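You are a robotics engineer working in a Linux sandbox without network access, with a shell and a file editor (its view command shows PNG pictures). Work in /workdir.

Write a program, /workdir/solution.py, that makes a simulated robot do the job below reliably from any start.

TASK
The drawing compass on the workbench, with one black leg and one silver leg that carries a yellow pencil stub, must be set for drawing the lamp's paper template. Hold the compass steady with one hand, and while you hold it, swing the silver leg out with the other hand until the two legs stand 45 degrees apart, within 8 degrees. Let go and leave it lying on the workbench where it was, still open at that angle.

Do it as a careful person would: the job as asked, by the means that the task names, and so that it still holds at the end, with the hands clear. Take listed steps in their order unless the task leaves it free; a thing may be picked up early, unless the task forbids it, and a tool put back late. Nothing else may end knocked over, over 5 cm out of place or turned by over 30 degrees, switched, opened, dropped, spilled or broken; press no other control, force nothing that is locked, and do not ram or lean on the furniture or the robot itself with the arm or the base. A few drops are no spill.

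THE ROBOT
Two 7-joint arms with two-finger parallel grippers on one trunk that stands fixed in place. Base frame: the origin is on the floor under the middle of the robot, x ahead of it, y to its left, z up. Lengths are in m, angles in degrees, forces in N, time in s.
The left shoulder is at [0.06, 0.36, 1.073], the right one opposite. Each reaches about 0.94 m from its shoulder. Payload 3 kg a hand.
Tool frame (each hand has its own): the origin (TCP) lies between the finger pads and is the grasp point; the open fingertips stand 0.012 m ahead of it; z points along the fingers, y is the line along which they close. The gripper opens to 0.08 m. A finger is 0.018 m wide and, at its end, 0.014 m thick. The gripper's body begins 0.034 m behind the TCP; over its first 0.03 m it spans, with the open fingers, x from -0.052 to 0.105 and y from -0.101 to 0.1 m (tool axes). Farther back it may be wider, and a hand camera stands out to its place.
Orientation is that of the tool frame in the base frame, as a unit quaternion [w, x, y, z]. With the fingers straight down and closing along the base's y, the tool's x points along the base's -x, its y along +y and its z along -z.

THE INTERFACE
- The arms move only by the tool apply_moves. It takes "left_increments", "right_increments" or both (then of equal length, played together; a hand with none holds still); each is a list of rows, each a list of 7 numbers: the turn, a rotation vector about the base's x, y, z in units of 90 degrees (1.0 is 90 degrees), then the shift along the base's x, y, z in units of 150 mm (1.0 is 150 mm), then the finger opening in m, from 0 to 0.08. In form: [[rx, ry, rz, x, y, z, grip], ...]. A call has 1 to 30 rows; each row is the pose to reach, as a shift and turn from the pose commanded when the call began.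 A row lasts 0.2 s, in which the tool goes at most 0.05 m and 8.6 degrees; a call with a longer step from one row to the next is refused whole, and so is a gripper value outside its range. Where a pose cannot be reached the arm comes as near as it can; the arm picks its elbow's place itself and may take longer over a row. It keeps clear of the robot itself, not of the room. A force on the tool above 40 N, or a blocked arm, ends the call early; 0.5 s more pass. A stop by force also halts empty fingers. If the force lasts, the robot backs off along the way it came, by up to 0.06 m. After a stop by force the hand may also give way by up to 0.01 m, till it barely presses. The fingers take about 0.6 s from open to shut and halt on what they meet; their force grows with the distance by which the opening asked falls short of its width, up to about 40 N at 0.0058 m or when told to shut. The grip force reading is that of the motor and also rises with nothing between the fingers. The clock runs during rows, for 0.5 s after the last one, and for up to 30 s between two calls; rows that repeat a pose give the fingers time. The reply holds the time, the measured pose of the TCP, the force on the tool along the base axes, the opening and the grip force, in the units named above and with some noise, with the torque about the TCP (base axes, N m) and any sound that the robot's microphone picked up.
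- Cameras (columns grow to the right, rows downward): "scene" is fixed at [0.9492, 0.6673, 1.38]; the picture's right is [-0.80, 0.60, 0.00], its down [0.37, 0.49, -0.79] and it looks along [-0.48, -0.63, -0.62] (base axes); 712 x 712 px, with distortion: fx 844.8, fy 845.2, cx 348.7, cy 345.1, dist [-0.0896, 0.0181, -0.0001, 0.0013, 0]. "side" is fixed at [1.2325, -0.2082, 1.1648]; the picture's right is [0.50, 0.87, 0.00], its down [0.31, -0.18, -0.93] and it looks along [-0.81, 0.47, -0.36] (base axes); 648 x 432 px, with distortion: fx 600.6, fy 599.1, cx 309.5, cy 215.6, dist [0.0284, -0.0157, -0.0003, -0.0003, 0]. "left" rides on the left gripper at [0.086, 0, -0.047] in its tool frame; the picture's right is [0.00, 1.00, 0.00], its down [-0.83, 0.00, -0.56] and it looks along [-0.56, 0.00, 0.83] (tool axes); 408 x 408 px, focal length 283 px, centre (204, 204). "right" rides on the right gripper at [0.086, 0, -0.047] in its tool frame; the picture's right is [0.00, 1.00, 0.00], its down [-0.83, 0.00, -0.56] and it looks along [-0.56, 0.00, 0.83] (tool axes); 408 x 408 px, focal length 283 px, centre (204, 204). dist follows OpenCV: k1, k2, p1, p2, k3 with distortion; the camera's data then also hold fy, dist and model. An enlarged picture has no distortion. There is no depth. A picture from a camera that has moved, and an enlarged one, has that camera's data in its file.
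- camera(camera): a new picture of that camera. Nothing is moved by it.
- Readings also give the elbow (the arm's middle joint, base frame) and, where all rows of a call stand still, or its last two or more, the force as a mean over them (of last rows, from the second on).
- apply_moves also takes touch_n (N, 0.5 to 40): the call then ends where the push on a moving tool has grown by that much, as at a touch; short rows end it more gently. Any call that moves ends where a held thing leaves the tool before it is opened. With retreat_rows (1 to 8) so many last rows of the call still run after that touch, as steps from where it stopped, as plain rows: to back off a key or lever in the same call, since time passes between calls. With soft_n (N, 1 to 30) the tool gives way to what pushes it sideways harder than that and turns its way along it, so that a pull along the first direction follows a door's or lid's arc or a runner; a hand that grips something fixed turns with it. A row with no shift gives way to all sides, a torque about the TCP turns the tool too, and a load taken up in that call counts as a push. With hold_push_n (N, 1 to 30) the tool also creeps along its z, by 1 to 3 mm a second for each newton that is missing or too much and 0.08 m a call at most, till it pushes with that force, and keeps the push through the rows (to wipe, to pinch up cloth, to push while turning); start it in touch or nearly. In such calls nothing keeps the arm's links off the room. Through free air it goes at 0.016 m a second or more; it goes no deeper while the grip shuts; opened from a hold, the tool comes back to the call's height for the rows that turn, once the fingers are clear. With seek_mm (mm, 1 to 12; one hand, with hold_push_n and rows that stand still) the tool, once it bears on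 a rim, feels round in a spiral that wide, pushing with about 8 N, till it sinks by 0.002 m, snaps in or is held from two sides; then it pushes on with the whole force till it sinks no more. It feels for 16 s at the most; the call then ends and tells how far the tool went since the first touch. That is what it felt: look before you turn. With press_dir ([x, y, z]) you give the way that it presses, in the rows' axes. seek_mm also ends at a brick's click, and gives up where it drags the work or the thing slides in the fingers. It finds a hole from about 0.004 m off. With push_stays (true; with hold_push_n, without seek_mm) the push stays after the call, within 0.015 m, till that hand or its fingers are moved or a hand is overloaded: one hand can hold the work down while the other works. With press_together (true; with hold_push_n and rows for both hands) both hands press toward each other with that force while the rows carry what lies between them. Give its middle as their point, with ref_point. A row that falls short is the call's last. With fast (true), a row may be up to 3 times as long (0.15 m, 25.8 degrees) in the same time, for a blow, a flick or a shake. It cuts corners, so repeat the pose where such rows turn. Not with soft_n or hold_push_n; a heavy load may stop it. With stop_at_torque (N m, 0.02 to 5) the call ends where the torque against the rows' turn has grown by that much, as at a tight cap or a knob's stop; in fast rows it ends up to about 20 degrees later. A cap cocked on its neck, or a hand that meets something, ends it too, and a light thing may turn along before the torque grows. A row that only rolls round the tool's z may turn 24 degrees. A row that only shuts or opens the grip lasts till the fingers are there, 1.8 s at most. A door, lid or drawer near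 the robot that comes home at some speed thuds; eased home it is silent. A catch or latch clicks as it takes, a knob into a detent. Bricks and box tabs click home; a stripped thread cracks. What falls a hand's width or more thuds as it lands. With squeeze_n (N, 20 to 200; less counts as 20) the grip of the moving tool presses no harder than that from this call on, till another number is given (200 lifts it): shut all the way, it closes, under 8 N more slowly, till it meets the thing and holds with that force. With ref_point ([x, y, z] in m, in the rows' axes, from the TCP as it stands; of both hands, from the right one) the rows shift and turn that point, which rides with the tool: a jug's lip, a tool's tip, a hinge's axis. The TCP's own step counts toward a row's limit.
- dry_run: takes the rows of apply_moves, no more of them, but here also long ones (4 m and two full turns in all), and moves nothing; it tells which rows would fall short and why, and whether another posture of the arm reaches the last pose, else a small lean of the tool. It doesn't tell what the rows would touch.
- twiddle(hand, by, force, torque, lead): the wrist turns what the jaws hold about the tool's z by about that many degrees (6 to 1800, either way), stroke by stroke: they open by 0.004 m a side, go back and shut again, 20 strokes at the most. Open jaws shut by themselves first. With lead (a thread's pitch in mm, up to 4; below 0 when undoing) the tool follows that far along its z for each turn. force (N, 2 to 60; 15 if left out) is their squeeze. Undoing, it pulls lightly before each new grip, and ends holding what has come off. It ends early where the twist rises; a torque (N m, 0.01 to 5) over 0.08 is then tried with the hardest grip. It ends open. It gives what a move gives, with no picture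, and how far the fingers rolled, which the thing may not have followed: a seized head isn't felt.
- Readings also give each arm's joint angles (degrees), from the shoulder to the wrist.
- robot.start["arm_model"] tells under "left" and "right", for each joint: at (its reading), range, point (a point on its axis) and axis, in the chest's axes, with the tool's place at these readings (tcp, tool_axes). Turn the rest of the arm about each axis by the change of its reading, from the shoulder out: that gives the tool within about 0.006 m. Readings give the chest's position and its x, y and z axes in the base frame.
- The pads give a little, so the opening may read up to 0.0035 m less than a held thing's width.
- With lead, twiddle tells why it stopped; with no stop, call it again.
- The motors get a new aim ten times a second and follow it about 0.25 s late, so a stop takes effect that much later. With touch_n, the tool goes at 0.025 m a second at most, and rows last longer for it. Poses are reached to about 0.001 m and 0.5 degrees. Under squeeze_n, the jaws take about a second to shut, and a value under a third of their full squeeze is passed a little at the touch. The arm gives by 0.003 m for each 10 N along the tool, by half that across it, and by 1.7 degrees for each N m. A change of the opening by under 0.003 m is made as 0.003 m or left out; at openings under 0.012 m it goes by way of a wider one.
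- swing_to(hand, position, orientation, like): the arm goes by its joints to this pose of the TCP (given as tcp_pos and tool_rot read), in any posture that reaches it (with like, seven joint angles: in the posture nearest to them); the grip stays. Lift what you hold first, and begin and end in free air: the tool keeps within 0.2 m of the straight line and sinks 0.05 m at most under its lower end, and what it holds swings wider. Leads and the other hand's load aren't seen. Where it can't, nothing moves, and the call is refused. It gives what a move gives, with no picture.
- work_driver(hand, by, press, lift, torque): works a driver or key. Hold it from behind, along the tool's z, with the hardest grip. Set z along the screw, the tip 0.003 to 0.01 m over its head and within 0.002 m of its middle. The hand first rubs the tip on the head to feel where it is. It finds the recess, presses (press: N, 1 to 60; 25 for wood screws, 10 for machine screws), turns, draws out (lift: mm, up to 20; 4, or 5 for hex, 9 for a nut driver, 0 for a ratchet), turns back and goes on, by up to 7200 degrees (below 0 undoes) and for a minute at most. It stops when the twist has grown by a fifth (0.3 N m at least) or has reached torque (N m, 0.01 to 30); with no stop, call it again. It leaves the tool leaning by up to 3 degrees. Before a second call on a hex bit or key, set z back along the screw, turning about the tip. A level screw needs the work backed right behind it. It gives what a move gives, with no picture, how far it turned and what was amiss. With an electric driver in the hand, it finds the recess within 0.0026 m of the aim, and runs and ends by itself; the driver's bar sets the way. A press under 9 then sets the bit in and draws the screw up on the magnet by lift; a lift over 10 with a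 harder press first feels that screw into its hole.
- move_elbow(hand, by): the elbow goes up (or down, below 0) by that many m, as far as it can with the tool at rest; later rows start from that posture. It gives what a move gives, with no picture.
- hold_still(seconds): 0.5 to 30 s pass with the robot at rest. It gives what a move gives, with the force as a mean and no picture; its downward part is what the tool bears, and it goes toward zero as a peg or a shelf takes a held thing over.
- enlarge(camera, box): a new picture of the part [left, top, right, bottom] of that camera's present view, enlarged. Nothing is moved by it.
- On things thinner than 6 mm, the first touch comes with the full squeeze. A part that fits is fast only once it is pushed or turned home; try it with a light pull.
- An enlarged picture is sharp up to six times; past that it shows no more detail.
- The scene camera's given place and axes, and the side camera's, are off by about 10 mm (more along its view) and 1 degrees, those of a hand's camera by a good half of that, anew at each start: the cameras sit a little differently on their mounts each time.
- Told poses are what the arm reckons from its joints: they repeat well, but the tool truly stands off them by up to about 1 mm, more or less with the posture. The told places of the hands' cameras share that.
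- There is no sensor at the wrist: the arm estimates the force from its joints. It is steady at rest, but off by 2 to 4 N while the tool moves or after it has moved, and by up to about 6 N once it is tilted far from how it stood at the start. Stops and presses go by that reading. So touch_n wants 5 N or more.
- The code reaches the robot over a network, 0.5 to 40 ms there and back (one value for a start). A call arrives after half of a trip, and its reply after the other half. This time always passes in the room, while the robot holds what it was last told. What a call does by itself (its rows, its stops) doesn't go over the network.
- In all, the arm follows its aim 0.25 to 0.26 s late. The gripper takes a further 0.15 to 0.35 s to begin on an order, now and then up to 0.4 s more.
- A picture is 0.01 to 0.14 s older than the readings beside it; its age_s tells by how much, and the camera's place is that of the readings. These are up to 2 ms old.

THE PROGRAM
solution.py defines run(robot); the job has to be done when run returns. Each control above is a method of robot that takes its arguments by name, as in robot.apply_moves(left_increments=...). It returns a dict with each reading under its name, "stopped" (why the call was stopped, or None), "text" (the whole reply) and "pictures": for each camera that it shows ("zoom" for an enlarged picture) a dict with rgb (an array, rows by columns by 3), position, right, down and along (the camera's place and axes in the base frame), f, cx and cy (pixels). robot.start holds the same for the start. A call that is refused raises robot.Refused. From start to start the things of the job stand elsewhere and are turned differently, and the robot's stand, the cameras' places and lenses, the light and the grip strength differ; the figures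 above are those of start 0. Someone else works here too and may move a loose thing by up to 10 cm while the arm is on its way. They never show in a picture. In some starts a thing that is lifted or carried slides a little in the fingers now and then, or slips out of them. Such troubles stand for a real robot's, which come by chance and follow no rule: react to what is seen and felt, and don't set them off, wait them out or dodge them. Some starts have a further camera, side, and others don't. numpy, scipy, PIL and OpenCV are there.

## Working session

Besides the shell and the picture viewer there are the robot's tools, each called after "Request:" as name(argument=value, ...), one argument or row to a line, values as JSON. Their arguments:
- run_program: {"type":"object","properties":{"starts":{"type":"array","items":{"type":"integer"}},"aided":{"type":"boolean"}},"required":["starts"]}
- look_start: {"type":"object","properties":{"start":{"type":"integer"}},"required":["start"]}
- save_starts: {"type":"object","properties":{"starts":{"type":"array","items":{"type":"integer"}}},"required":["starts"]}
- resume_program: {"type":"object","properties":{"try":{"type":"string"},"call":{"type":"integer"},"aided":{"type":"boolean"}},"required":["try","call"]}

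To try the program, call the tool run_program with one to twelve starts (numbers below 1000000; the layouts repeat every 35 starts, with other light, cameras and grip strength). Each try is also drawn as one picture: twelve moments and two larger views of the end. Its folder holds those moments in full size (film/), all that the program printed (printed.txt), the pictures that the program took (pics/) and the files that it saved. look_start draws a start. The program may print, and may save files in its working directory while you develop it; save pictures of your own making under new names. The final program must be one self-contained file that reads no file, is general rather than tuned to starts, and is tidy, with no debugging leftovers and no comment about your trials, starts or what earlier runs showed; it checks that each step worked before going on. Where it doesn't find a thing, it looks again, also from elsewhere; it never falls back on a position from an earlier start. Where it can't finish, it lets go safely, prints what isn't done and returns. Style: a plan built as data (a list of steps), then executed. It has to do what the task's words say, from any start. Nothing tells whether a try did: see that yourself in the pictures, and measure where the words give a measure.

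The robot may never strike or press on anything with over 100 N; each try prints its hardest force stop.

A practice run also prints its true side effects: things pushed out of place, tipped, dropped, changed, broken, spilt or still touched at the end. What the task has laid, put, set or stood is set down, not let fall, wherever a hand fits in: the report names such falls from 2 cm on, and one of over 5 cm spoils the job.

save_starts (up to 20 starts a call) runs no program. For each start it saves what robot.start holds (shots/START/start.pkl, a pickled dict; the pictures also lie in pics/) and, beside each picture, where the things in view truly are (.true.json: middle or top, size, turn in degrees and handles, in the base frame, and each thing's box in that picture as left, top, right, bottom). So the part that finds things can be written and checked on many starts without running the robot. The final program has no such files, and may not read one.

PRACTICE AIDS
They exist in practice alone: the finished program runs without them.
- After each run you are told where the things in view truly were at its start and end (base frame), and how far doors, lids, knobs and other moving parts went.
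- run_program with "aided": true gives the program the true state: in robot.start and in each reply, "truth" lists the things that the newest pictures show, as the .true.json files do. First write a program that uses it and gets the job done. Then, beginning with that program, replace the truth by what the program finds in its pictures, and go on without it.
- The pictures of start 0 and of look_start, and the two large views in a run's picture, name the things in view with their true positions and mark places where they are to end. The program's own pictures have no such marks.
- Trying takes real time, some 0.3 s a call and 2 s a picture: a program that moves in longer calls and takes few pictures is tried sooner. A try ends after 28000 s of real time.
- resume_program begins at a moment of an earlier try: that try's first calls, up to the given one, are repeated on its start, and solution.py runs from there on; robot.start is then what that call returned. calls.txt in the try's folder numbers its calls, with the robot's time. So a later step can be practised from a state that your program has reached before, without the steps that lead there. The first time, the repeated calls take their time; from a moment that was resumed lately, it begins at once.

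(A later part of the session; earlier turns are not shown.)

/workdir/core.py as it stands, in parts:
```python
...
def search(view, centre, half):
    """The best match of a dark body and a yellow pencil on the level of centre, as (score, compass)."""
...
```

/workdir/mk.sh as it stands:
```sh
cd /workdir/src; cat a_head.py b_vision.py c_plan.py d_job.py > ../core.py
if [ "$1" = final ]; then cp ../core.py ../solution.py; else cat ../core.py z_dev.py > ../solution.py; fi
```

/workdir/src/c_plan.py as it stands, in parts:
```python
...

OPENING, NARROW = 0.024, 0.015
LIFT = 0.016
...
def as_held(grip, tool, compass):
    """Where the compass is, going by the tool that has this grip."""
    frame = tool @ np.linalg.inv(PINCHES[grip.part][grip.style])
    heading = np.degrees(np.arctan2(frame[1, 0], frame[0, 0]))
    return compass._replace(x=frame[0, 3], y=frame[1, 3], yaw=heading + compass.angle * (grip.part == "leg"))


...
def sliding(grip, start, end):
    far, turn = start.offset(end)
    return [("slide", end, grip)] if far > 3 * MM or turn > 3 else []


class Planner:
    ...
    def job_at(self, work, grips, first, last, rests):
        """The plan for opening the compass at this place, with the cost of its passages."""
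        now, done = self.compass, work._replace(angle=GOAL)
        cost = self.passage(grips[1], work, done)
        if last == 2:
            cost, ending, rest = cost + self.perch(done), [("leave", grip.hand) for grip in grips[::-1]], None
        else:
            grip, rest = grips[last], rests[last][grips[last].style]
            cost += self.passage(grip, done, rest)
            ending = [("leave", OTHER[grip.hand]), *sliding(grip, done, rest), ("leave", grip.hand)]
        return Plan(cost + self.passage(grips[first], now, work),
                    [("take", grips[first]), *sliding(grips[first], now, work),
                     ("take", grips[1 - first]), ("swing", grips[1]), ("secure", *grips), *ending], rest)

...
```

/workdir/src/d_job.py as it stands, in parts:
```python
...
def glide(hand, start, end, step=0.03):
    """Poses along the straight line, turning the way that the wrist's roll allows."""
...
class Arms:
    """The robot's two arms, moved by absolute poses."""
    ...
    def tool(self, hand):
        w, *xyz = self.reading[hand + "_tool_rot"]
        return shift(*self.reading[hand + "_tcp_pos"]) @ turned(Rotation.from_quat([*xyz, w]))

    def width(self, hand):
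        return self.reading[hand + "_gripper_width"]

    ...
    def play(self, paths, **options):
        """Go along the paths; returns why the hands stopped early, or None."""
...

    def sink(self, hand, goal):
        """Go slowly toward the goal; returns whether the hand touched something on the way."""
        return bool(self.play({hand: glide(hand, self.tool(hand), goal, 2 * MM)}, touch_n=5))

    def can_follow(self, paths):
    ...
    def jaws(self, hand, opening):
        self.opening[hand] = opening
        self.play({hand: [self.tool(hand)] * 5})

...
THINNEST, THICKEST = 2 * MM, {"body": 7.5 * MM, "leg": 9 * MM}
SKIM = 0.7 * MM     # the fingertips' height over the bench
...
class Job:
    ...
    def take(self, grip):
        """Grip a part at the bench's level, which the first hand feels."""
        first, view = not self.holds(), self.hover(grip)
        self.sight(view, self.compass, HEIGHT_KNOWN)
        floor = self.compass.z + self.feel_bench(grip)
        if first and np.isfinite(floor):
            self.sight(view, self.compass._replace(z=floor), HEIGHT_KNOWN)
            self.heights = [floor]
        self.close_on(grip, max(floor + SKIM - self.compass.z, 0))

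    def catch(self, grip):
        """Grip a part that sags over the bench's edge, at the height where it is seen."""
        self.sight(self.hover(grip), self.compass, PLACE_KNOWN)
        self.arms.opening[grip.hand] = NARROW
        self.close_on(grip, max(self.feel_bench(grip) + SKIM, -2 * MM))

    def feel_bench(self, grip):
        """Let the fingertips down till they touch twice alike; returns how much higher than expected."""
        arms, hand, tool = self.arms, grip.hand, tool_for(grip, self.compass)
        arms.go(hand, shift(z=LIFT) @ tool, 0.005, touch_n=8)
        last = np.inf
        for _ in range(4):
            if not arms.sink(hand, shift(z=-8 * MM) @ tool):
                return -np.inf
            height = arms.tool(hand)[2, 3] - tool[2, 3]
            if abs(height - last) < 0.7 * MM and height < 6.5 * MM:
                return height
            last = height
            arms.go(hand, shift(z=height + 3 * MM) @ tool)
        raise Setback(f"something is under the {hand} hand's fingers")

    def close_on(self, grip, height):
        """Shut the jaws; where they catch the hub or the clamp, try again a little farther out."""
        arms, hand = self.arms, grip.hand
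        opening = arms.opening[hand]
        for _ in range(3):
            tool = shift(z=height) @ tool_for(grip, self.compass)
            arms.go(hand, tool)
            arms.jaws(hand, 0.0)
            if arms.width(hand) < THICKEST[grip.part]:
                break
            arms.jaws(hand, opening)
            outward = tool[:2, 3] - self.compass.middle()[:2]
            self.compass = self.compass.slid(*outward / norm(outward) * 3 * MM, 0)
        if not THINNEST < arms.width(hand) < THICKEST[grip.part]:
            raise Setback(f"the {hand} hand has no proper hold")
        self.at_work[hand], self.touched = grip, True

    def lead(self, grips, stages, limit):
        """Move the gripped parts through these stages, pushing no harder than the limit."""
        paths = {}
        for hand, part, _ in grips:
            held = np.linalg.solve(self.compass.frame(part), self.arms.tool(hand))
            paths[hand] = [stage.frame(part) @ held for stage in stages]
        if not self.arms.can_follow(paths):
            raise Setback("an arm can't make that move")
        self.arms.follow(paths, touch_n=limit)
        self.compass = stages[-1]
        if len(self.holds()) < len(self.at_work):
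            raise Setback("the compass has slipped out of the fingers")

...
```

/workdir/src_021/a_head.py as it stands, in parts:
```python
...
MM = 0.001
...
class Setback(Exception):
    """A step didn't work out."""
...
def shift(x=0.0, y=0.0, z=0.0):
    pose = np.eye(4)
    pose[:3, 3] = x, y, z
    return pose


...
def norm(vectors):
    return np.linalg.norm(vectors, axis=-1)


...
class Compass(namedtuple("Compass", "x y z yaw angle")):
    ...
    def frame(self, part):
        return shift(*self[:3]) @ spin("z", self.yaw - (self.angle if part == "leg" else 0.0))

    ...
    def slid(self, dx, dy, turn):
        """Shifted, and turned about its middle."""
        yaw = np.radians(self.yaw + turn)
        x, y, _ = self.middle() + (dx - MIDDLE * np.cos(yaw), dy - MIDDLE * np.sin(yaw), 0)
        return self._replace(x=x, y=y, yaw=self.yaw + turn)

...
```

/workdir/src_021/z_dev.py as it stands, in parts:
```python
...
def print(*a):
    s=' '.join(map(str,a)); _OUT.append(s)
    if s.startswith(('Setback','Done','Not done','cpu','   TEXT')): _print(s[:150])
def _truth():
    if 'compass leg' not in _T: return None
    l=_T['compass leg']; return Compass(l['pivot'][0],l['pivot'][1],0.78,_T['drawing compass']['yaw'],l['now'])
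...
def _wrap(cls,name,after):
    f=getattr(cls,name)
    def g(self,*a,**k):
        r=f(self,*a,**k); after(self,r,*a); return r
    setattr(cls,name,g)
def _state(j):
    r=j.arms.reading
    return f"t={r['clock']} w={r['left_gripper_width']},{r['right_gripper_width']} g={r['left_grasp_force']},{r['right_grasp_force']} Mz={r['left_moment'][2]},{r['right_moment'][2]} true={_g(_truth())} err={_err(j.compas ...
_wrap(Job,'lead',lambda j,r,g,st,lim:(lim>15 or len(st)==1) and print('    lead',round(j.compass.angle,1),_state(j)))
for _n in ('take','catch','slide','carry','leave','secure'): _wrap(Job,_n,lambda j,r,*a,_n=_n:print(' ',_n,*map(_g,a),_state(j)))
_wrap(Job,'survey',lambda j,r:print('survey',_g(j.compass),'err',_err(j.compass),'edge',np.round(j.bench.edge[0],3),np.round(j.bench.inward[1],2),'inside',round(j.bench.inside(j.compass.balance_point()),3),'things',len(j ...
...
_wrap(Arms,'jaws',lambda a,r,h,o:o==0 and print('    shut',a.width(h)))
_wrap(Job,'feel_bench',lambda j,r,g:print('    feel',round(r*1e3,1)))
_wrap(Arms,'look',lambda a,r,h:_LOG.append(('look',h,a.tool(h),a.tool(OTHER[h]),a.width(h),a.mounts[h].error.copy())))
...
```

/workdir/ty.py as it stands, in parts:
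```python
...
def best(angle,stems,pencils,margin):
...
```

```bash
cd /workdir && cat src/b_vision.py
```

```text
# ---------------------------------------------------------------- pictures

class View:
    """A picture as brightness, redness and yellowness, with its camera."""

    def __init__(self, picture):
        self.eye = np.array(picture["position"], float)
        self.axes = np.array([picture["right"], picture["down"], picture["along"]], float)
        self.focal = np.array([picture["f"], picture.get("fy", picture["f"])])
        self.centre = np.array([picture["cx"], picture["cy"]]) - 0.5
        self.dist = picture.get("dist")
        r, g, b = np.moveaxis(cv2.GaussianBlur(np.asarray(picture["rgb"], np.float32), (0, 0), 0.8), -1, 0)
        total = r + g + b + 45
        self.light, self.red, self.yellow = np.log(total), (r - b) / total, (2 * g - r - b) / total
        self.size = np.array(total.shape[::-1])
        self.blinds = []

    def project(self, points):
        seen = (points - self.eye) @ self.axes.T
        x, y = np.moveaxis(seen[..., :2] / np.maximum(seen[..., 2:], MM), -1, 0)
        if self.dist is not None:
            k1, k2, p1, p2, k3 = self.dist
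            r = np.minimum(x * x + y * y, 1.0)
            gain = 1 + k1 * r + k2 * r ** 2 + k3 * r ** 3
            x, y = (x * gain + 2 * p1 * x * y + p2 * (r + 2 * x * x),
                    y * gain + 2 * p2 * x * y + p1 * (r + 2 * y * y))
        return np.stack([x, y], -1) * self.focal + self.centre

    def on_level(self, pixels, z):
        """Where the rays of these pixels meet the height z (hand cameras only)."""
        rays = (pixels - self.centre) / self.focal @ self.axes[:2] + self.axes[2]
        return self.eye + rays * ((z - self.eye[2]) / rays[..., 2])[..., None]

    def covers(self, pixels):
        return np.all((pixels >= 3) & (pixels < self.size - 4), -1)

    def sees(self, points):
        """Which points are in the picture and not behind one of its blinds (pose, box corners)."""
        free = self.covers(self.project(points))
        for pose, low, high in self.blinds:
            eye = moved(np.linalg.inv(pose), self.eye[None])
            rays = moved(np.linalg.inv(pose), points)[:, None] - eye + 1e-9
            a, b = (low - eye) / rays, (high - eye) / rays
            enter, leave = np.minimum(a, b).max(-1), np.maximum(a, b).min(-1)
            free &= ~((enter < np.minimum(leave, 1)) & (leave > 0)).any(-1)
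        return free

    def pixels_per_mm(self, points):
        return self.focal[0] * MM / norm(points - self.eye)

    def from_above(self, image, points):
        pixels = self.project(points).astype(np.float32)
        return cv2.remap(image, pixels, None, cv2.INTER_LINEAR, borderMode=cv2.BORDER_REPLICATE), self.covers(pixels)

    def remounted(self, tool, error):
        """The view with the camera shifted (mm, tool axes) and rolled (degrees) on its mount."""
        view = copy.copy(self)
        view.eye = self.eye + tool[:3, :3] @ error[:3] * MM
        view.axes = Rotation.from_rotvec(self.axes[2] * error[3], degrees=True).apply(self.axes)
        return view


def sample(image, pixels):
    return map_coordinates(image, [pixels[..., 1], pixels[..., 0]], order=1, mode="nearest")


def grid(centre, half, cell):
    steps = np.arange(-half, half + cell / 2, cell)
    return np.stack([*np.meshgrid(steps, steps, indexing="ij"), np.zeros((len(steps),) * 2)], -1) + centre


def steepest_rise(profiles, steps):
    """Where each profile rises most, the middle being preferred, and by how much."""
    rise, at = profiles[:, 4:] - profiles[:, :-4], steps[2:-2]
    peak = np.argmax(rise * np.exp(-0.5 * (at / at[-1]) ** 2), 1).clip(1, len(at) - 2)
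    before, top, after = (rise[np.arange(len(peak)), peak + k] for k in (-1, 0, 1))
    between = np.clip(0.5 * (before - after) / np.minimum(before - 2 * top + after, -1e-9), -1, 1)
    return at[peak] + between * (at[1] - at[0]), top


def robust_step(slopes, misses, weights, tolerance, stiffness, pull):
    """The least-squares step that explains the misses, little heeding outliers, with a prior."""
    step = np.zeros(slopes.shape[1])
    for _ in range(6):
        trust = weights / (1 + ((misses - slopes @ step) / tolerance) ** 2)
        step = np.linalg.solve(slopes.T @ (slopes * trust[:, None]) + np.diag(stiffness),
                               slopes.T @ (trust * misses) + stiffness * pull)
    return step


# Edges of a dark finger pad (x, y, z in mm, in the tool frame with the jaws shut),
# each with the direction in the picture in which it gets brighter.
PAD = np.array(
    [(6.45, y, 11.7, 0, -1) for y in (2, 3.5, 5, 6.5, 8)]
    + [(-10.95, y, -3.75, 0, 1) for y in (2, 3.5, 5)]
    + [(x, y, 12.05, -1, 0)
       for x, y in ((4.05, -0.6), (2.55, -0.5), (1.05, 0), (-4.95, -0.45), (-6.45, -0.3), (-7.95, 0))]
    + [(-10.95, 0.4, z, -1, 0) for z in (9.6, 8.1, 0.1, -1.9)])
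PAD_NORMALS = np.vstack([PAD[:, 3:], PAD[:, 3:] * (-1, 1)])


class Mount:
    """How a hand's camera truly sits, judged by where it sees that hand's finger pads."""

    SHIFTS = np.array(list(itertools.product(np.arange(-20.0, 21.0), repeat=3)))

    def __init__(self):
        self.votes, self.shots, self.error = 0.0, [], np.zeros(4)

    def learn(self, view, tool, width):
        pad = PAD[:, :3] * MM + (0, width / 2, 0)
        pads = moved(tool, np.vstack([pad, pad * (1, -1, 1)]))
        across = PAD_NORMALS * view.pixels_per_mm(pads.mean(0))
        pixels = view.project(pads - (self.SHIFTS @ tool[:3, :3].T * MM)[:, None])
        rise = sample(view.light, pixels + across) - sample(view.light, pixels - across)
        self.votes += (np.clip(rise, -0.3, 0.3) * view.covers(pixels)).mean(1)
        self.shots.append((view, tool, pads, across))
        self.error = np.append(self.SHIFTS[self.votes.argmax()], 0)
        for reach in (1.6, 1.2, 0.8):
            slopes, misses, weights = map(np.concatenate, zip(*(self.compare(*shot, reach) for shot in self.shots)))
            self.error += robust_step(slopes, misses, weights, 0.3 * reach, np.array([1e-3, 1e-3, 1e-3, 0.1]), 0)

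    def compare(self, view, tool, pads, across, reach):
        pixels = view.remounted(tool, self.error).project(pads)
        steps = np.arange(-reach - 0.4, reach + 0.41, 0.2)
        profiles = np.exp(sample(view.light, pixels[:, None] + steps[:, None] * across[:, None]) / 2)
        misses, rise = steepest_rise(profiles, steps)
        nudged = [view.remounted(tool, self.error + nudge).project(pads) for nudge in np.eye(4)]
        slopes = [((there - pixels) * across).sum(1) / norm(across) ** 2 for there in nudged]
        return np.transpose(slopes), misses, np.clip(rise / 1.5, 0, 1) * view.covers(pixels)


# ----------------------------------------------------- finding the compass

CELL = 2.5 * MM
TURN = 4


def stencils(pieces):
    """For each heading: the pieces from above, less a ring round them."""
    made = []
    for yaw in range(0, 360, TURN):
        fine = np.zeros((500, 500), np.uint8)
        for corners in pieces:
            flat = moved(spin("z", yaw), corners)[:, 1::-1] / CELL * 4 + 249.5
            cv2.fillConvexPoly(fine, cv2.convexHull(flat.round().astype(np.int32)), 255)
        shape = cv2.resize(fine, (125, 125), interpolation=cv2.INTER_AREA).astype(np.float32)
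        ring = cv2.dilate(shape, np.ones((9, 9))) - cv2.dilate(shape, np.ones((5, 5)))
        made.append(shape / shape.sum() - 0.7 * ring / ring.sum())
    return made


BODY_STENCILS = stencils([corners for part, _, corners in PIECES if part == "body"])
PENCIL_STENCILS = stencils([corners for _, look, corners in PIECES if look == "yellow"])


def search(view, centre, half):
    """The best match of a dark body and a yellow pencil on the level of centre, as (score, compass)."""
    def matches(image, floor, span, full, shapes):
        flat, seen = view.from_above(image, points)
        flat = np.clip((flat - floor) / span * 255, 0, 255).astype(np.uint8)
        contrast = (flat.astype(np.float32) - cv2.medianBlur(flat, 27)) * span / 255
        marks = np.clip(contrast / full, 0, 1) * seen
        return np.maximum([cv2.filter2D(marks, -1, shape, borderType=cv2.BORDER_CONSTANT) for shape in shapes], 0)

    points = grid(centre + 6 * MM * UP, half, CELL)
    body = matches(view.light, 3.5, 3.5, -0.6, BODY_STENCILS)
    pencil = matches(view.yellow, -0.2, 0.5, 0.06, PENCIL_STENCILS)
    openings = np.arange(80 // TURN)
    score = pencil.copy()
    for opening in openings[1:]:
        np.maximum(score, np.roll(pencil, opening, 0), out=score)
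    score *= body
    heading, i, j = np.unravel_index(score.argmax(), score.shape)
    angle = TURN * pencil[heading - openings, i, j].argmax()
    return score.max(), Compass(*points[i, j, :2], centre[2], float(TURN * heading), float(angle))


Outline = namedtuple("Outline", "points on_leg normals looks")


def outline(view, compass):
    """Points every 2 mm along the compass's outline as the view shows it, each in its part's frame."""
    hulls = []
    for part, _, corners in PIECES:
        pixels = view.project(moved(compass.frame(part), corners)).astype(np.float32)
        order = cv2.convexHull(pixels, returnPoints=False)[:, 0]
        hulls.append((corners[order], pixels[order]))
    scale = view.pixels_per_mm(compass.middle())
    rows = []
    for (part, look, _), (corners, pixels) in zip(PIECES, hulls):
        others = [other for _, other in hulls if other is not pixels]
        for i in range(len(corners) * (look != "wood")):
            side = pixels[i] - pixels[i - 1]
            count = int(norm(corners[i] - corners[i - 1]).clip(0, norm(side) / scale * MM) / (2 * MM) + 0.6)
            normal = np.array([side[1], -side[0]]) / (norm(side) + 1e-9)
            normal *= np.sign(normal @ (pixels[i] - pixels.mean(0)))
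            for t in (np.arange(count) + 0.5) / max(count, 1):
                beside = (pixels[i - 1] + t * side + 0.7 * scale * normal).tolist()
                if all(cv2.pointPolygonTest(other, beside, True) < -0.6 * scale for other in others):
                    rows.append((corners[i - 1] + t * (corners[i] - corners[i - 1]), part == "leg", normal, look))
    return Outline(*map(np.array, zip(*rows)))


STEP = np.array([MM, MM, MM, 0.5, 0.5])
Match = namedtuple("Match", "slopes misses weights looks")


def match(view, compass, reach):
    """How far (mm) the edges in the view lie off the compass's outline, and how a STEP would change that."""
    line = outline(view, compass)
    points = compass.points(line.points, line.on_leg)
    pixels, scale = view.project(points), view.pixels_per_mm(points)
    spacing = max(0.35, 0.6 / scale.mean())
    steps = np.arange(-int(reach / spacing) - 3, int(reach / spacing) + 4) * spacing
    across = pixels[:, None] + steps[:, None] * (line.normals * scale[:, None])[:, None]
    light, red, yellow = (sample(image, across) for image in (view.light, view.red, view.yellow))
    looks = line.looks[:, None]
    profiles = np.select([looks == "dark", looks == "yellow"], [light / 0.15 + red / 0.06, -yellow / 0.02], red / 0.02)
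    misses, rise = steepest_rise(profiles, steps)
    nudged = [view.project(Compass(*(compass + nudge)).points(line.points, line.on_leg)) for nudge in np.diag(STEP)]
    slopes = [((there - pixels) * line.normals).sum(1) / scale for there in nudged]
    seen = view.sees(points)
    return Match(np.transpose(slopes)[seen], misses[seen], np.clip(rise, 0, 1)[seen], line.looks[seen])


def fit(views, guess, doubt):
    """Fit the outline to the views; doubt tells how far each figure of the guess may be off.

    Returns the share of the outline that is borne out, and the compass.
    """
    def matches(reach):
        return Match(*map(np.concatenate, zip(*(match(view, compass, reach) for view in views))))

    compass = guess
    for reach in (7, 5, 3.5, 2.5, 1.5, 1.2):
        slopes, misses, weights, looks = matches(reach)
        step = robust_step(slopes, misses, weights * np.where(looks == "silver", 0.4, 1), 0.3 * reach,
                           (STEP / doubt) ** 2, np.subtract(guess, compass) / STEP)
        compass = Compass(*(compass + step * STEP))
    _, misses, weights, looks = matches(2.5)
    hits = (np.abs(misses) < 1) & (weights > 0.6)
    return np.mean([hits[looks == look].sum() / max(30, np.sum(looks == look)) for look in ("dark", "yellow")]), compass


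DARK_SPOTS = np.vstack([np.linspace((-28, 0, 7), (-7, 0, 7), 7), np.linspace((14, 5, 7), (108, 5, 7), 20)]) * MM
YELLOW_SPOTS = np.array([on_pencil(x) for x in (*range(52, 78, 4), *range(97, 114, 3))]) * MM


def colouring(view, compass):
    """From 0 to 1: how much darker than the bench the body is, and the pencil yellower."""
    def share(image, part, spots, full):
        pixels = view.project(moved(compass.frame(part), spots))
        contrast = sample(image, pixels) - np.median(sample(image, around))
        return np.mean(np.clip(contrast / full, 0, 1) * view.covers(pixels))

    around = view.project(grid(compass.middle(), 0.09, 0.015))
    return share(view.light, "body", DARK_SPOTS, -1.0) * share(view.yellow, "leg", YELLOW_SPOTS, 0.08)


def find(views, centre, half, heights):
    """Search the first view on several levels; returns the match that all views bear out best, with its score.

    The black leg is tried at several turns, as it may be mistaken for a shadow.
    """
    found = sorted((search(views[0], np.array([*centre[:2], z]), half) for z in heights), reverse=True)
    best = 0.3, None
    for (_, rough), turn in itertools.product(found[:3], (0, -4, 4, -8, 8, 13)):
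        guess = rough._replace(yaw=rough.yaw + turn, angle=rough.angle + turn)
        edges, compass = fit(views, guess, np.array([0.1, 0.1, 0.02, 30, 30]))
        score = (edges + np.mean([colouring(view, compass) for view in views])) / 2
        if score > best[0] and -3 < compass.angle < 80:
            best = score, compass
    return best


# --------------------------------------------------------------- the bench

def front_edge(view, compass):
    """The longest step in colour before the compass, as a point on it and the way into the bench.

    The bench's front face makes two such steps; the inner one is the top's edge.
    The end of the view counts as a faint step, so that no unseen bench is relied on.
    """
    best = 0.0, compass.middle() - (0.1, 0, 0), np.array([1.0, 0.0, 0.0])
    for slant in sorted(np.arange(-15, 15.1, 1.5), key=abs):
        pose = shift(*compass.middle()) @ spin("z", slant)
        points = moved(pose, grid(np.zeros(3), 0.3, CELL)[:130])
        (light, seen), (red, _) = (view.from_above(image, points) for image in (view.light, view.red))
        seen = seen[4:] & seen[:-4]
        rows, steps = np.flatnonzero(seen.sum(1) > 60), np.zeros(len(seen))
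        for row in rows:
            steps[row] = sum(abs(np.median((image[row + 4] - image[row])[seen[row]])) / unit
                             for image, unit in ((light, 0.3), (red, 0.04)))
        steps[rows[:1]] = np.maximum(steps[rows[:1]], 0.7)
        if steps.max() > best[0]:
            row = np.flatnonzero(steps[:steps.argmax() + 16] > 0.55 * steps.max())[-1]
            best = steps.max(), points[row + 1, 120], pose[:3, 0]
    return best[1:]


def relief(views, level):
    """Points on the edges that the first view shows, their heights found by matching the other views.

    Edges are changes of colour and sharp changes of brightness, which leaves shadows out.
    """
    def marks(view):
        sharp = view.light - cv2.GaussianBlur(view.light, (0, 0), 2)
        return np.dstack([sharp, 5 * cv2.GaussianBlur(view.red, (0, 0), 0.7)])

    def slopes(image):
        return np.dstack([cv2.Sobel(image, -1, 1, 0), cv2.Sobel(image, -1, 0, 1)]) / 8

    def patch(vectors):
        return cv2.blur(np.abs(vectors).sum(-1), (7, 7))

    first, *others = views
    pixels = np.dstack(np.meshgrid(*map(np.arange, first.size)))
    own = slopes(marks(first))
    heights = level + np.arange(-0.004, 0.17, 0.004)
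    misfit = np.zeros((len(heights), *first.light.shape), np.float32)
    for other in others:
        image = marks(other)
        for k, z in enumerate(heights):
            warped, seen = other.from_above(image, first.on_level(pixels, z))
            theirs = slopes(warped)
            misfit[k] += np.where(seen, patch(own - theirs) / (patch(own) + patch(theirs) + 1e-6), 1) / len(others)
    sure = (norm(own) > max(0.035, 4 * np.median(norm(own)))) & (misfit.min(0) < 0.36)
    sure &= cv2.blur(sure.astype(np.float32), (15, 15)) > 0.1
    return first.on_level(pixels[sure], heights[misfit.argmin(0)[sure]])


class Bench:
    """The bench round the compass: its front edge, and the room beside what else is on it."""

    CELL, HALF, LAYER = 0.005, 0.5, 0.02

    def __init__(self, views, compass):
        def off_compass(points):
            return norm(points[:, None] - compass.skeleton()).min(1)

        self.edge, self.inward = front_edge(views[-1], compass)
        self.corner = compass.middle() - (self.HALF, self.HALF, 0)
        things = relief(views, compass.z)
        # What is seen in line with the compass belongs to it, whatever height was matched.
        in_line = views[0].on_level(views[0].project(things), compass.z + 6 * MM)
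        own = (off_compass(things) < 0.02) | (off_compass(in_line) < 0.015)
        self.things = things[~own & (self.inside(things) > 0.015)]
        layer, i, j = self.cells(self.things + 0.015 * UP)
        tops = np.full((int(2 * self.HALF / self.CELL),) * 2, -1)
        tops[0, 0] = 10
        np.maximum.at(tops, (i, j), layer)
        self.room = np.array([distance_transform_edt(tops < k) * self.CELL for k in range(11)])

    def cells(self, points):
        i, j, layer = np.moveaxis((points - self.corner) / (self.CELL, self.CELL, self.LAYER), -1, 0).astype(int)
        last = int(2 * self.HALF / self.CELL) - 1
        return layer.clip(0, 10), i.clip(0, last), j.clip(0, last)

    def inside(self, points):
        return (points - self.edge) @ self.inward

    def crowding(self, points):
        """A cost for a set of points (or each of many) that comes close to other things."""
        cells = self.cells(points)
        wanted = np.where(cells[0] > 0, 0.03, 0.012)
        return 10 * np.maximum(wanted - self.room[cells], 0).max(-1) / MM
```

```bash
cd /workdir && cp -r src src_034 && python3 - <<'EOF'
import re
p='src/d_job.py'; s=open(p).read()
s=s.replace('''    def sink(self, hand, goal):
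        """Go slowly toward the goal; returns whether the hand touched something on the way."""
        return bool(self.play({hand: glide(hand, self.tool(hand), goal, 2 * MM)}, touch_n=5))
''','''    def grope(self, hand, goal, force=5):
        """Go slowly toward the goal; returns whether the hand touched something on the way."""
        return bool(self.play({hand: glide(hand, self.tool(hand), goal, 2 * MM)}, touch_n=force))
''')
s=s.replace('arms.sink(','arms.grope(')
s=s.replace('''            self.compass = self.compass.slid(*outward / norm(outward) * 3 * MM, 0)
        if not THINNEST < arms.width(hand) < THICKEST[grip.part]:
            raise Setback(f"the {hand} hand has no proper hold")
        self.at_work[hand], self.touched = grip, True
''','''            self.compass = self.compass.slid(*outward / norm(outward) * 3 * MM, 0)
        self.check_hold(grip)

    def check_hold(self, grip):
        if not THINNEST < self.arms.width(grip.hand) < THICKEST[grip.part]:
            raise Setback(f"the {grip.hand} hand has no proper hold")
        self.at_work[grip.hand], self.touched = grip, True

    def seat(self, grip):
        """While the pencil is held, slip the fingers along the stem up to the hub, where they hold best."""
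        arms, hand = self.arms, grip.hand
        self.at_work[hand] = None
        arms.jaws(hand, LOOSE)
        arms.grope(hand, shift(*self.compass.frame("body")[:3, 0] * 12 * MM) @ arms.tool(hand), 8)
        arms.jaws(hand, 0.0)
        self.check_hold(grip)
''')
open(p,'w').write(s)
p='src/a_head.py'; s=open(p).read()
s=s.replace("OPENING, NARROW = 0.024, 0.015","OPENING, NARROW, LOOSE = 0.024, 0.015, 0.009")
open(p,'w').write(s)
p='src/c_plan.py'; s=open(p).read()
s=s.replace('''                    [("take", grips[first]), *sliding(grips[first], now, work),
                     ("take", grips[1 - first]), ("swing", grips[1]), ("secure", *grips), *ending], rest)''','''                    [("take", grips[first]), *sliding(grips[first], now, work), ("take", grips[1 - first]),
                     ("seat", grips[0]), ("swing", grips[1]), ("secure", *grips), *ending], rest)''')
open(p,'w').write(s)
p='src/z_dev.py'; s=open(p).read()
s=s.replace("for _n in ('take','catch','slide','carry','leave','secure')","for _n in ('take','catch','slide','carry','leave','secure','seat')")
s=s.replace('''def _state(j):
    r=j.arms.reading
    return f"''','''def _gap(j):
    t=_truth()
    for g in j.at_work.values():
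        if g and g.part=='body' and t:
            return np.round(np.linalg.solve(t.frame('body'),as_held(g,j.arms.tool(g.hand),j.compass).frame('body'))[:2,3]*1e3,1).tolist()
def _state(j):
    r=j.arms.reading
    return f"pad={_gap(j)} F={np.round(np.hypot(*r['left_force'][:2]))},{np.round(np.hypot(*r['right_force'][:2]))} ''')
s=s.replace("_wrap(Job,'feel_bench'","""_gr=Arms.grope
def _grope(a,h,goal,force=5):
    t0=a.tool(h); r=_gr(a,h,goal,force)
    if force>5: print('    grope',r,np.round((a.tool(h)-t0)[:3,3]*1e3,1),a.reading[h+'_force'],a.reading['stopped'],a.width(h))
    return r
Arms.grope=_grope
_wrap(Job,'feel_bench'""")
open(p,'w').write(s)
EOF
sh mk.sh && python3 -c "import solution" && grep -n "grope" src/*.py
```

```text
src/d_job.py:73:    def grope(self, hand, goal, force=5):
src/d_job.py:252:            if not arms.grope(hand, shift(z=-8 * MM) @ tool):
src/d_job.py:286:        arms.grope(hand, shift(*self.compass.frame("body")[:3, 0] * 12 * MM) @ arms.tool(hand), 8)
src/d_job.py:313:        self.arms.grope(grip.hand, shift(z=-HOP) @ self.arms.tool(grip.hand))
src/z_dev.py:57:_gr=Arms.grope
src/z_dev.py:58:def _grope(a,h,goal,force=5):
src/z_dev.py:60:    if force>5: print('    grope',r,np.round((a.tool(h)-t0)[:3,3]*1e3,1),a.reading[h+'_force'],a.reading['stopped'],a.width(h))
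src/z_dev.py:62:Arms.grope=_grope
```

Request:
run_program(
  starts=[604,461,620,622,614,83],
  aided=true,
)

```text
start 604: the program crashed; ended at 127 s after 55 calls; force stops 0; side effects: compass was pushed out of place; compass is still touched; compass leg is still touched; picture: runs/036_start604/film.png
truly, at the start (base frame, m): drawing compass middle [0.872, 0.078, 0.786], turned -39.0 degrees; compass leg middle [0.869, 0.049, 0.786], turned to 12.0 degrees (shut 0.0, open 75.0)
truly, at the end (base frame, m): drawing compass middle [0.804, 0.057, 0.786], turned -77.0 degrees; compass leg middle [0.784, 0.037, 0.786], turned to 11.7 degrees (shut 0.0, open 75.0); teaspoon middle [0.98, -0.065, 0.787], turned -8.0 degrees; small powder cup middle [1.023, 0.228, 0.796], turned -90.0 degrees; pipe lamp body middle [1.008, 0.36, 0.836], turned -114.0 degrees; eraser middle [1.14, -0.06, 0.786], turned -20.0 degrees; paper sheet middle [1.005, -0.3, 0.78], its own corners [[0.897, -0.154, 0.78], [0.903, -0.45, 0.78], [1.112, -0.447, 0.78], [1.107, -0.15, 0.78]], 100% lying open
truly, parts that move: compass leg turns from 0 (shut) to 75 (open) degrees: 12 at the start, 11.7 to 12 on the way, 11.7 at the end
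Setback: the left hand has no proper hold.
cpu 35
Traceback (most recent call last):
  File "solution.py", line 1350, in run
    try: _run(_R(robot))
         ~~~~^^^^^^^^^^^
  File "solution.py", line 1267, in run
    job.execute(steps)
    ~~~~~~~~~~~^^^^^^^
  File "solution.py", line 1249, in execute
    getattr(self, name)(*arguments)
    ~~~~~~~~~~~~~~~~~~~^^^^^^^^^^^^
  File "solution.py", line 1316, in g
    r=f(self,*a,**k); after(self,r,*a); return r
  File "solution.py", line 1130, in seat
    arms.jaws(hand, LOOSE)
                    ^^^^^
NameError: name 'LOOSE' is not defined

start 461: the program crashed; ended at 80 s after 37 calls; force stops 0; side effects: compass is still touched; compass leg is still touched; picture: runs/036_start461/film.png
truly, at the start (base frame, m): drawing compass middle [0.784, 0.172, 0.786], turned 157.0 degrees; compass leg middle [0.78, 0.2, 0.786], turned to 12.0 degrees (shut 0.0, open 75.0); teaspoon middle [0.93, -0.115, 0.787], turned -8.0 degrees; paper sheet middle [0.955, -0.35, 0.78], its own corners [[0.847, -0.203, 0.78], [0.853, -0.5, 0.78], [1.063, -0.497, 0.78], [1.057, -0.2, 0.78]], 100% lying open
truly, at the end (base frame, m): drawing compass middle [0.643, 0.131, 0.786], turned 137.0 degrees; compass leg middle [0.649, 0.159, 0.786], turned to 12.0 degrees (shut 0.0, open 75.0); small powder cup middle [0.973, 0.178, 0.796], turned -90.0 degrees; teaspoon middle [0.93, -0.115, 0.787], turned -8.0 degrees; pipe lamp body middle [0.958, 0.31, 0.836], turned -114.0 degrees; eraser middle [1.09, -0.11, 0.786], turned -20.0 degrees
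truly, parts that move: compass leg turns from 0 (shut) to 75 (open) degrees: 12 at the start, 12 to 12 on the way, 12 at the end
cpu 22
Traceback (most recent call last):
  File "solution.py", line 1350, in run
    try: _run(_R(robot))
         ~~~~^^^^^^^^^^^
  File "solution.py", line 1267, in run
    job.execute(steps)
    ~~~~~~~~~~~^^^^^^^
  File "solution.py", line 1249, in execute
    getattr(self, name)(*arguments)
    ~~~~~~~~~~~~~~~~~~~^^^^^^^^^^^^
  File "solution.py", line 1316, in g
    r=f(self,*a,**k); after(self,r,*a); return r
  File "solution.py", line 1130, in seat
    arms.jaws(hand, LOOSE)
                    ^^^^^
NameError: name 'LOOSE' is not defined

start 620: the program crashed; ended at 80 s after 36 calls; force stops 0; side effects: compass was pushed out of place; compass is still touched; compass leg is still touched; picture: runs/036_start620/film.png
truly, at the start (base frame, m): drawing compass middle [0.819, -0.004, 0.786], turned 145.0 degrees; compass leg middle [0.82, 0.025, 0.786], turned to 12.0 degrees (shut 0.0, open 75.0)
truly, at the end (base frame, m): drawing compass middle [0.715, -0.019, 0.786], turned 137.0 degrees; compass leg middle [0.721, 0.008, 0.786], turned to 12.0 degrees (shut 0.0, open 75.0); teaspoon middle [0.98, -0.165, 0.787], turned -8.0 degrees; small powder cup middle [1.023, 0.128, 0.796], turned -90.0 degrees; eraser middle [1.14, -0.16, 0.786], turned -20.0 degrees; pipe lamp body middle [1.008, 0.26, 0.836], turned -114.0 degrees; paper sheet middle [1.005, -0.4, 0.78], its own corners [[0.897, -0.254, 0.78], [0.902, -0.55, 0.78], [1.112, -0.547, 0.78], [1.107, -0.25, 0.78]], 100% lying open
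truly, parts that move: compass leg turns from 0 (shut) to 75 (open) degrees: 12 at the start, 12 to 12 on the way, 12 at the end
cpu 21
Traceback (most recent call last):
  File "solution.py", line 1350, in run
    try: _run(_R(robot))
         ~~~~^^^^^^^^^^^
  File "solution.py", line 1267, in run
    job.execute(steps)
    ~~~~~~~~~~~^^^^^^^
  File "solution.py", line 1249, in execute
    getattr(self, name)(*arguments)
    ~~~~~~~~~~~~~~~~~~~^^^^^^^^^^^^
  File "solution.py", line 1316, in g
    r=f(self,*a,**k); after(self,r,*a); return r
  File "solution.py", line 1130, in seat
    arms.jaws(hand, LOOSE)
                    ^^^^^
NameError: name 'LOOSE' is not defined

start 622: the program crashed; ended at 78 s after 36 calls; force stops 0; side effects: compass was pushed out of place; compass is still touched; compass leg is still touched; picture: runs/036_start622/film.png
truly, at the start (base frame, m): drawing compass middle [0.708, -0.095, 0.786], turned -169.0 degrees; compass leg middle [0.689, -0.074, 0.786], turned to 12.0 degrees (shut 0.0, open 75.0); pipe lamp body middle [0.958, 0.31, 0.836], turned -114.0 degrees; small powder cup middle [0.973, 0.178, 0.796], turned -90.0 degrees
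truly, at the end (base frame, m): drawing compass middle [0.707, -0.095, 0.786], turned 152.0 degrees; compass leg middle [0.706, -0.067, 0.786], turned to 12.0 degrees (shut 0.0, open 75.0); teaspoon middle [0.93, -0.115, 0.787], turned -8.0 degrees; paper sheet middle [0.955, -0.35, 0.78], its own corners [[0.847, -0.204, 0.78], [0.853, -0.5, 0.78], [1.062, -0.497, 0.78], [1.057, -0.2, 0.78]], 100% lying open; small powder cup middle [0.973, 0.178, 0.796], turned -90.0 degrees; steel ruler middle [1.1, -0.38, 0.78], turned -92.0 degrees
truly, parts that move: compass leg turns from 0 (shut) to 75 (open) degrees: 12 at the start, 12 to 12 on the way, 12 at the end; kitchen scale tare button slides from 0 (shut) to 2 (open) mm: -0 at the start, -0 to -0 on the way, -0 at the end
cpu 21
Traceback (most recent call last):
  File "solution.py", line 1350, in run
    try: _run(_R(robot))
         ~~~~^^^^^^^^^^^
  File "solution.py", line 1267, in run
    job.execute(steps)
    ~~~~~~~~~~~^^^^^^^
  File "solution.py", line 1249, in execute
    getattr(self, name)(*arguments)
    ~~~~~~~~~~~~~~~~~~~^^^^^^^^^^^^
  File "solution.py", line 1316, in g
    r=f(self,*a,**k); after(self,r,*a); return r
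  File "solution.py", line 1130, in seat
    arms.jaws(hand, LOOSE)
                    ^^^^^
NameError: name 'LOOSE' is not defined

start 614: the program crashed; ended at 73 s after 35 calls; force stops 0; side effects: compass is still touched; compass leg is still touched; picture: runs/036_start614/film.png
truly, at the start (base frame, m): drawing compass middle [0.755, 0.136, 0.786], turned -49.0 degrees; compass leg middle [0.746, 0.109, 0.786], turned to 12.0 degrees (shut 0.0, open 75.0); teaspoon middle [0.93, -0.115, 0.787], turned -8.0 degrees
truly, at the end (base frame, m): drawing compass middle [0.756, 0.135, 0.787], turned -69.0 degrees; compass leg middle [0.739, 0.113, 0.787], turned to 12.3 degrees (shut 0.0, open 75.0); small powder cup middle [0.973, 0.178, 0.796], turned -90.0 degrees; pipe lamp body middle [0.958, 0.31, 0.836], turned -114.0 degrees; teaspoon middle [0.93, -0.115, 0.787], turned -8.0 degrees; eraser middle [1.09, -0.11, 0.786], turned -20.0 degrees; pipe cradle middle [0.92, 0.58, 0.798], turned -90.0 degrees
truly, parts that move: compass leg turns from 0 (shut) to 75 (open) degrees: 12 at the start, 12 to 12.3 on the way, 12.3 at the end
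cpu 22
Traceback (most recent call last):
  File "solution.py", line 1350, in run
    try: _run(_R(robot))
         ~~~~^^^^^^^^^^^
  File "solution.py", line 1267, in run
    job.execute(steps)
    ~~~~~~~~~~~^^^^^^^
  File "solution.py", line 1249, in execute
    getattr(self, name)(*arguments)
    ~~~~~~~~~~~~~~~~~~~^^^^^^^^^^^^
  File "solution.py", line 1316, in g
    r=f(self,*a,**k); after(self,r,*a); return r
  File "solution.py", line 1130, in seat
    arms.jaws(hand, LOOSE)
                    ^^^^^
NameError: name 'LOOSE' is not defined

start 83: the program crashed; ended at 74 s after 35 calls; force stops 0; side effects: compass was pushed out of place; compass is still touched; compass leg is still touched; picture: runs/036_start83/film.png
truly, at the start (base frame, m): drawing compass middle [0.772, -0.044, 0.786], turned -132.0 degrees; compass leg middle [0.744, -0.039, 0.786], turned to 12.0 degrees (shut 0.0, open 75.0)
truly, at the end (base frame, m): drawing compass middle [0.772, -0.042, 0.786], turned -101.0 degrees; compass leg middle [0.746, -0.051, 0.786], turned to 12.0 degrees (shut 0.0, open 75.0); teaspoon middle [1.03, -0.065, 0.787], turned -8.0 degrees; small powder cup middle [1.073, 0.228, 0.796], turned -90.0 degrees; paper sheet middle [1.055, -0.3, 0.78], its own corners [[0.947, -0.153, 0.78], [0.953, -0.45, 0.78], [1.163, -0.447, 0.78], [1.157, -0.15, 0.78]], 100% lying open; pipe lamp body middle [1.058, 0.36, 0.836], turned -114.0 degrees
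truly, parts that move: compass leg turns from 0 (shut) to 75 (open) degrees: 12 at the start, 12 to 12 on the way, 12 at the end
cpu 21
Traceback (most recent call last):
  File "solution.py", line 1350, in run
    try: _run(_R(robot))
         ~~~~^^^^^^^^^^^
  File "solution.py", line 1267, in run
    job.execute(steps)
    ~~~~~~~~~~~^^^^^^^
  File "solution.py", line 1249, in execute
    getattr(self, name)(*arguments)
    ~~~~~~~~~~~~~~~~~~~^^^^^^^^^^^^
  File "solution.py", line 1316, in g
    r=f(self,*a,**k); after(self,r,*a); return r
  File "solution.py", line 1130, in seat
    arms.jaws(hand, LOOSE)
                    ^^^^^
NameError: name 'LOOSE' is not defined
```

```bash
cd /workdir && sed -i 's/^OPENING, NARROW = 0.024, 0.015/OPENING, NARROW, LOOSE = 0.024, 0.015, 0.009/' src/c_plan.py && cat > undefined.py <<'EOF'
import symtable, builtins, sys
src=open(sys.argv[1]).read(); top=symtable.symtable(src,'s','exec')
known={s.get_name() for s in top.get_symbols() if s.is_assigned() or s.is_imported() or s.is_namespace()}|set(dir(builtins))
used=set()
def walk(t):
    for s in t.get_symbols():
        if s.is_referenced() and (s.is_global() or t is top):
            used.add(s.get_name())
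            if s.get_name() not in known: print('UNDEFINED',s.get_name(),'in',t.get_name())
    for c in t.get_children(): walk(c)
walk(top)
print('unused:',sorted(known-set(dir(builtins))-used))
EOF
sh mk.sh && python3 undefined.py solution.py && cut -c1-250 runs/036_start604/dev.txt
```

```text
unused: ['_', 'pinch']
    find 1 0.69 [23.6, -19.1, 35.2, -0.3, -0.6]
    find 3 0.52 [0.6, -1.7, 11.9, 0.4, 1.0]
    fit 1 score 0.81 guess [0.6, -1.7, 11.9, 0.4, 1.0] -> [5.5, -1.3, 5.2, 1.4, 1.6]
survey (0.874 0.075 322 13) err [3.0, -1.5, 8.5, 0.9, 1.3] edge 0.672 0.0 inside 0.19 things 10444 t 40.1
plan [('take', 'l:body:out14'), ('slide', '(0.814 0.055 282 13)', 'l:body:out14'), ('take', 'r:leg:out19'), ('seat', 'l:body:out14'), ('swing', 'r:leg:out19'), ('secure', 'l:body:out14', 'r:leg:out19'), ('leave', 'right'), ('slide', '(0.874 0.075 322
    fit 1 score 0.44 guess [3.0, -1.5, 8.5, 0.9, 1.3] -> [-4.9, -0.8, 8.5, -0.1, 0.2]
    feel -inf
   stopped: stopped in row 3 (left hand): the held thing left the tool; the commanded pose is now the measured one
    shut 0.0
Setback: the left hand has no proper hold.
retreat [('leave', 'left')]
  leave left pad=None F=1.0,0.0 t=62.5 w=0.024,0.0244 g=0.0,0.1 Mz=-0.09,0.04 true=(0.881 0.083 -27 12) err=[-9.5, 2.4, 8.5, -12.1, 0.2]
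    find 3 0.55 [5.9, -1.1, 3.3, -0.2, 1.2]
    fit 1 score 0.81 guess [5.9, -1.1, 3.3, -0.2, 1.2] -> [4.6, -1.7, 5.2, -0.2, 0.9]
survey (0.885 0.079 333 13) err [5.3, -1.4, 4.3, -0.2, 1.0] edge 0.681 0.0 inside 0.193 things 10058 t 85.2
plan [('take', 'l:body:out19'), ('slide', '(0.805 0.059 283 13)', 'l:body:out19'), ('take', 'r:leg:out19'), ('seat', 'l:body:out19'), ('swing', 'r:leg:out19'), ('secure', 'l:body:out19', 'r:leg:out19'), ('leave', 'right'), ('slide', '(0.885 0.079 333
    fit 1 score 0.57 guess [5.3, -1.4, 4.3, -0.2, 1.0] -> [-2.3, -0.5, 4.2, -0.8, 0.1]
    feel -3.5
    fit 1 score 0.51 guess [-2.3, -0.5, 0.7, -0.8, 0.1] -> [2.2, -0.5, 0.7, -0.7, 0.2]
    shut 0.0056
  take l:body:out19 pad=[-1.3, -0.5] F=1.0,0.0 t=102.4 w=0.0056,0.0244 g=28.0,0.0 Mz=-0.14,0.09 true=(0.883 0.080 -28 12) err=[-1.4, -0.2, 0.7, 0.3, 0.2]
  slide (0.805 0.059 283 13) l:body:out19 pad=[-1.8, 0.4] F=2.0,0.0 t=109.8 w=0.0056,0.0244 g=27.9,0.0 Mz=-0.08,0.07 true=(0.805 0.057 -77 12) err=[-1.9, 0.9, 0.7, -0.2, 0.2]
    fit 1 score 0.91 guess [-1.9, 0.9, 0.7, -0.2, 0.2] -> [1.2, -2.1, 0.7, 0.5, -0.4]
    feel -0.7
    shut 0.006
  take r:leg:out19 pad=[-2.0, 0.2] F=3.0,1.0 t=126.8 w=0.0056,0.006 g=27.6,27.8 Mz=-0.07,-0.07 true=(0.805 0.057 -77 12) err=[1.2, -2.1, 0.7, 0.5, -0.1]
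cpu 35
```

```bash
cd /workdir && python3 - <<'EOF'
import glob,re,numpy as np
z=[]
for f in sorted(glob.glob('runs/0[23]*/dev.txt')):
    L=[l for l in open(f) if l.startswith('survey')]
    if L:
        m=re.search(r'err \[(.*?)\]',L[0])
        if m: z.append((float(m.group(1).split(',')[2]),f))
a=np.array([x for x,_ in z]); print(len(a),a.mean(),a.std(),np.percentile(a,[0,2,10,50,90,98,100])); print(sorted(z)[:4],sorted(z)[-4:])
EOF
grep -l "feel -inf" runs/*/dev.txt | wc -l; grep -l "feel -inf" runs/*/dev.txt | tail -20
```

```text
41 -0.33170731707317075 2.1867047292383326 [-4.   -3.76 -2.6  -0.3   1.6   4.18  8.5 ]
[(-4.0, 'runs/020_start76/dev.txt'), (-3.7, 'runs/031_start494/dev.txt'), (-3.4, 'runs/031_start459/dev.txt'), (-2.6, 'runs/020_start83/dev.txt')] [(1.7, 'runs/020_start77/dev.txt'), (1.7, 'runs/035_start604/dev.txt'), (3.1, 'runs/021_start114/dev.txt'), (8.5, 'runs/036_start604/dev.txt')]
2
runs/010_start3/dev.txt
runs/036_start604/dev.txt
```

```bash
cd /workdir && python3 - <<'EOF'
p='src/d_job.py'; s=open(p).read()
s=s.replace("floor = self.compass.z + self.feel_bench(grip)\n","floor = self.compass.z + self.feel_bench(grip, 16 * MM if first else 8 * MM)\n")
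s=s.replace("max(self.feel_bench(grip) + SKIM, -2 * MM)","max(self.feel_bench(grip, 8 * MM) + SKIM, -2 * MM)")
s=s.replace("def feel_bench(self, grip):","def feel_bench(self, grip, depth):")
s=s.replace("shift(z=-8 * MM) @ tool):","shift(z=-depth) @ tool):")
open(p,'w').write(s)
p='src/z_dev.py'; s=open(p).read()
s=s.replace("lambda j,r,g:print('    feel'","lambda j,r,g,d:print('    feel'")
open(p,'w').write(s)
EOF
sh mk.sh && python3 undefined.py solution.py
```

```text
unused: ['_', 'pinch']
```

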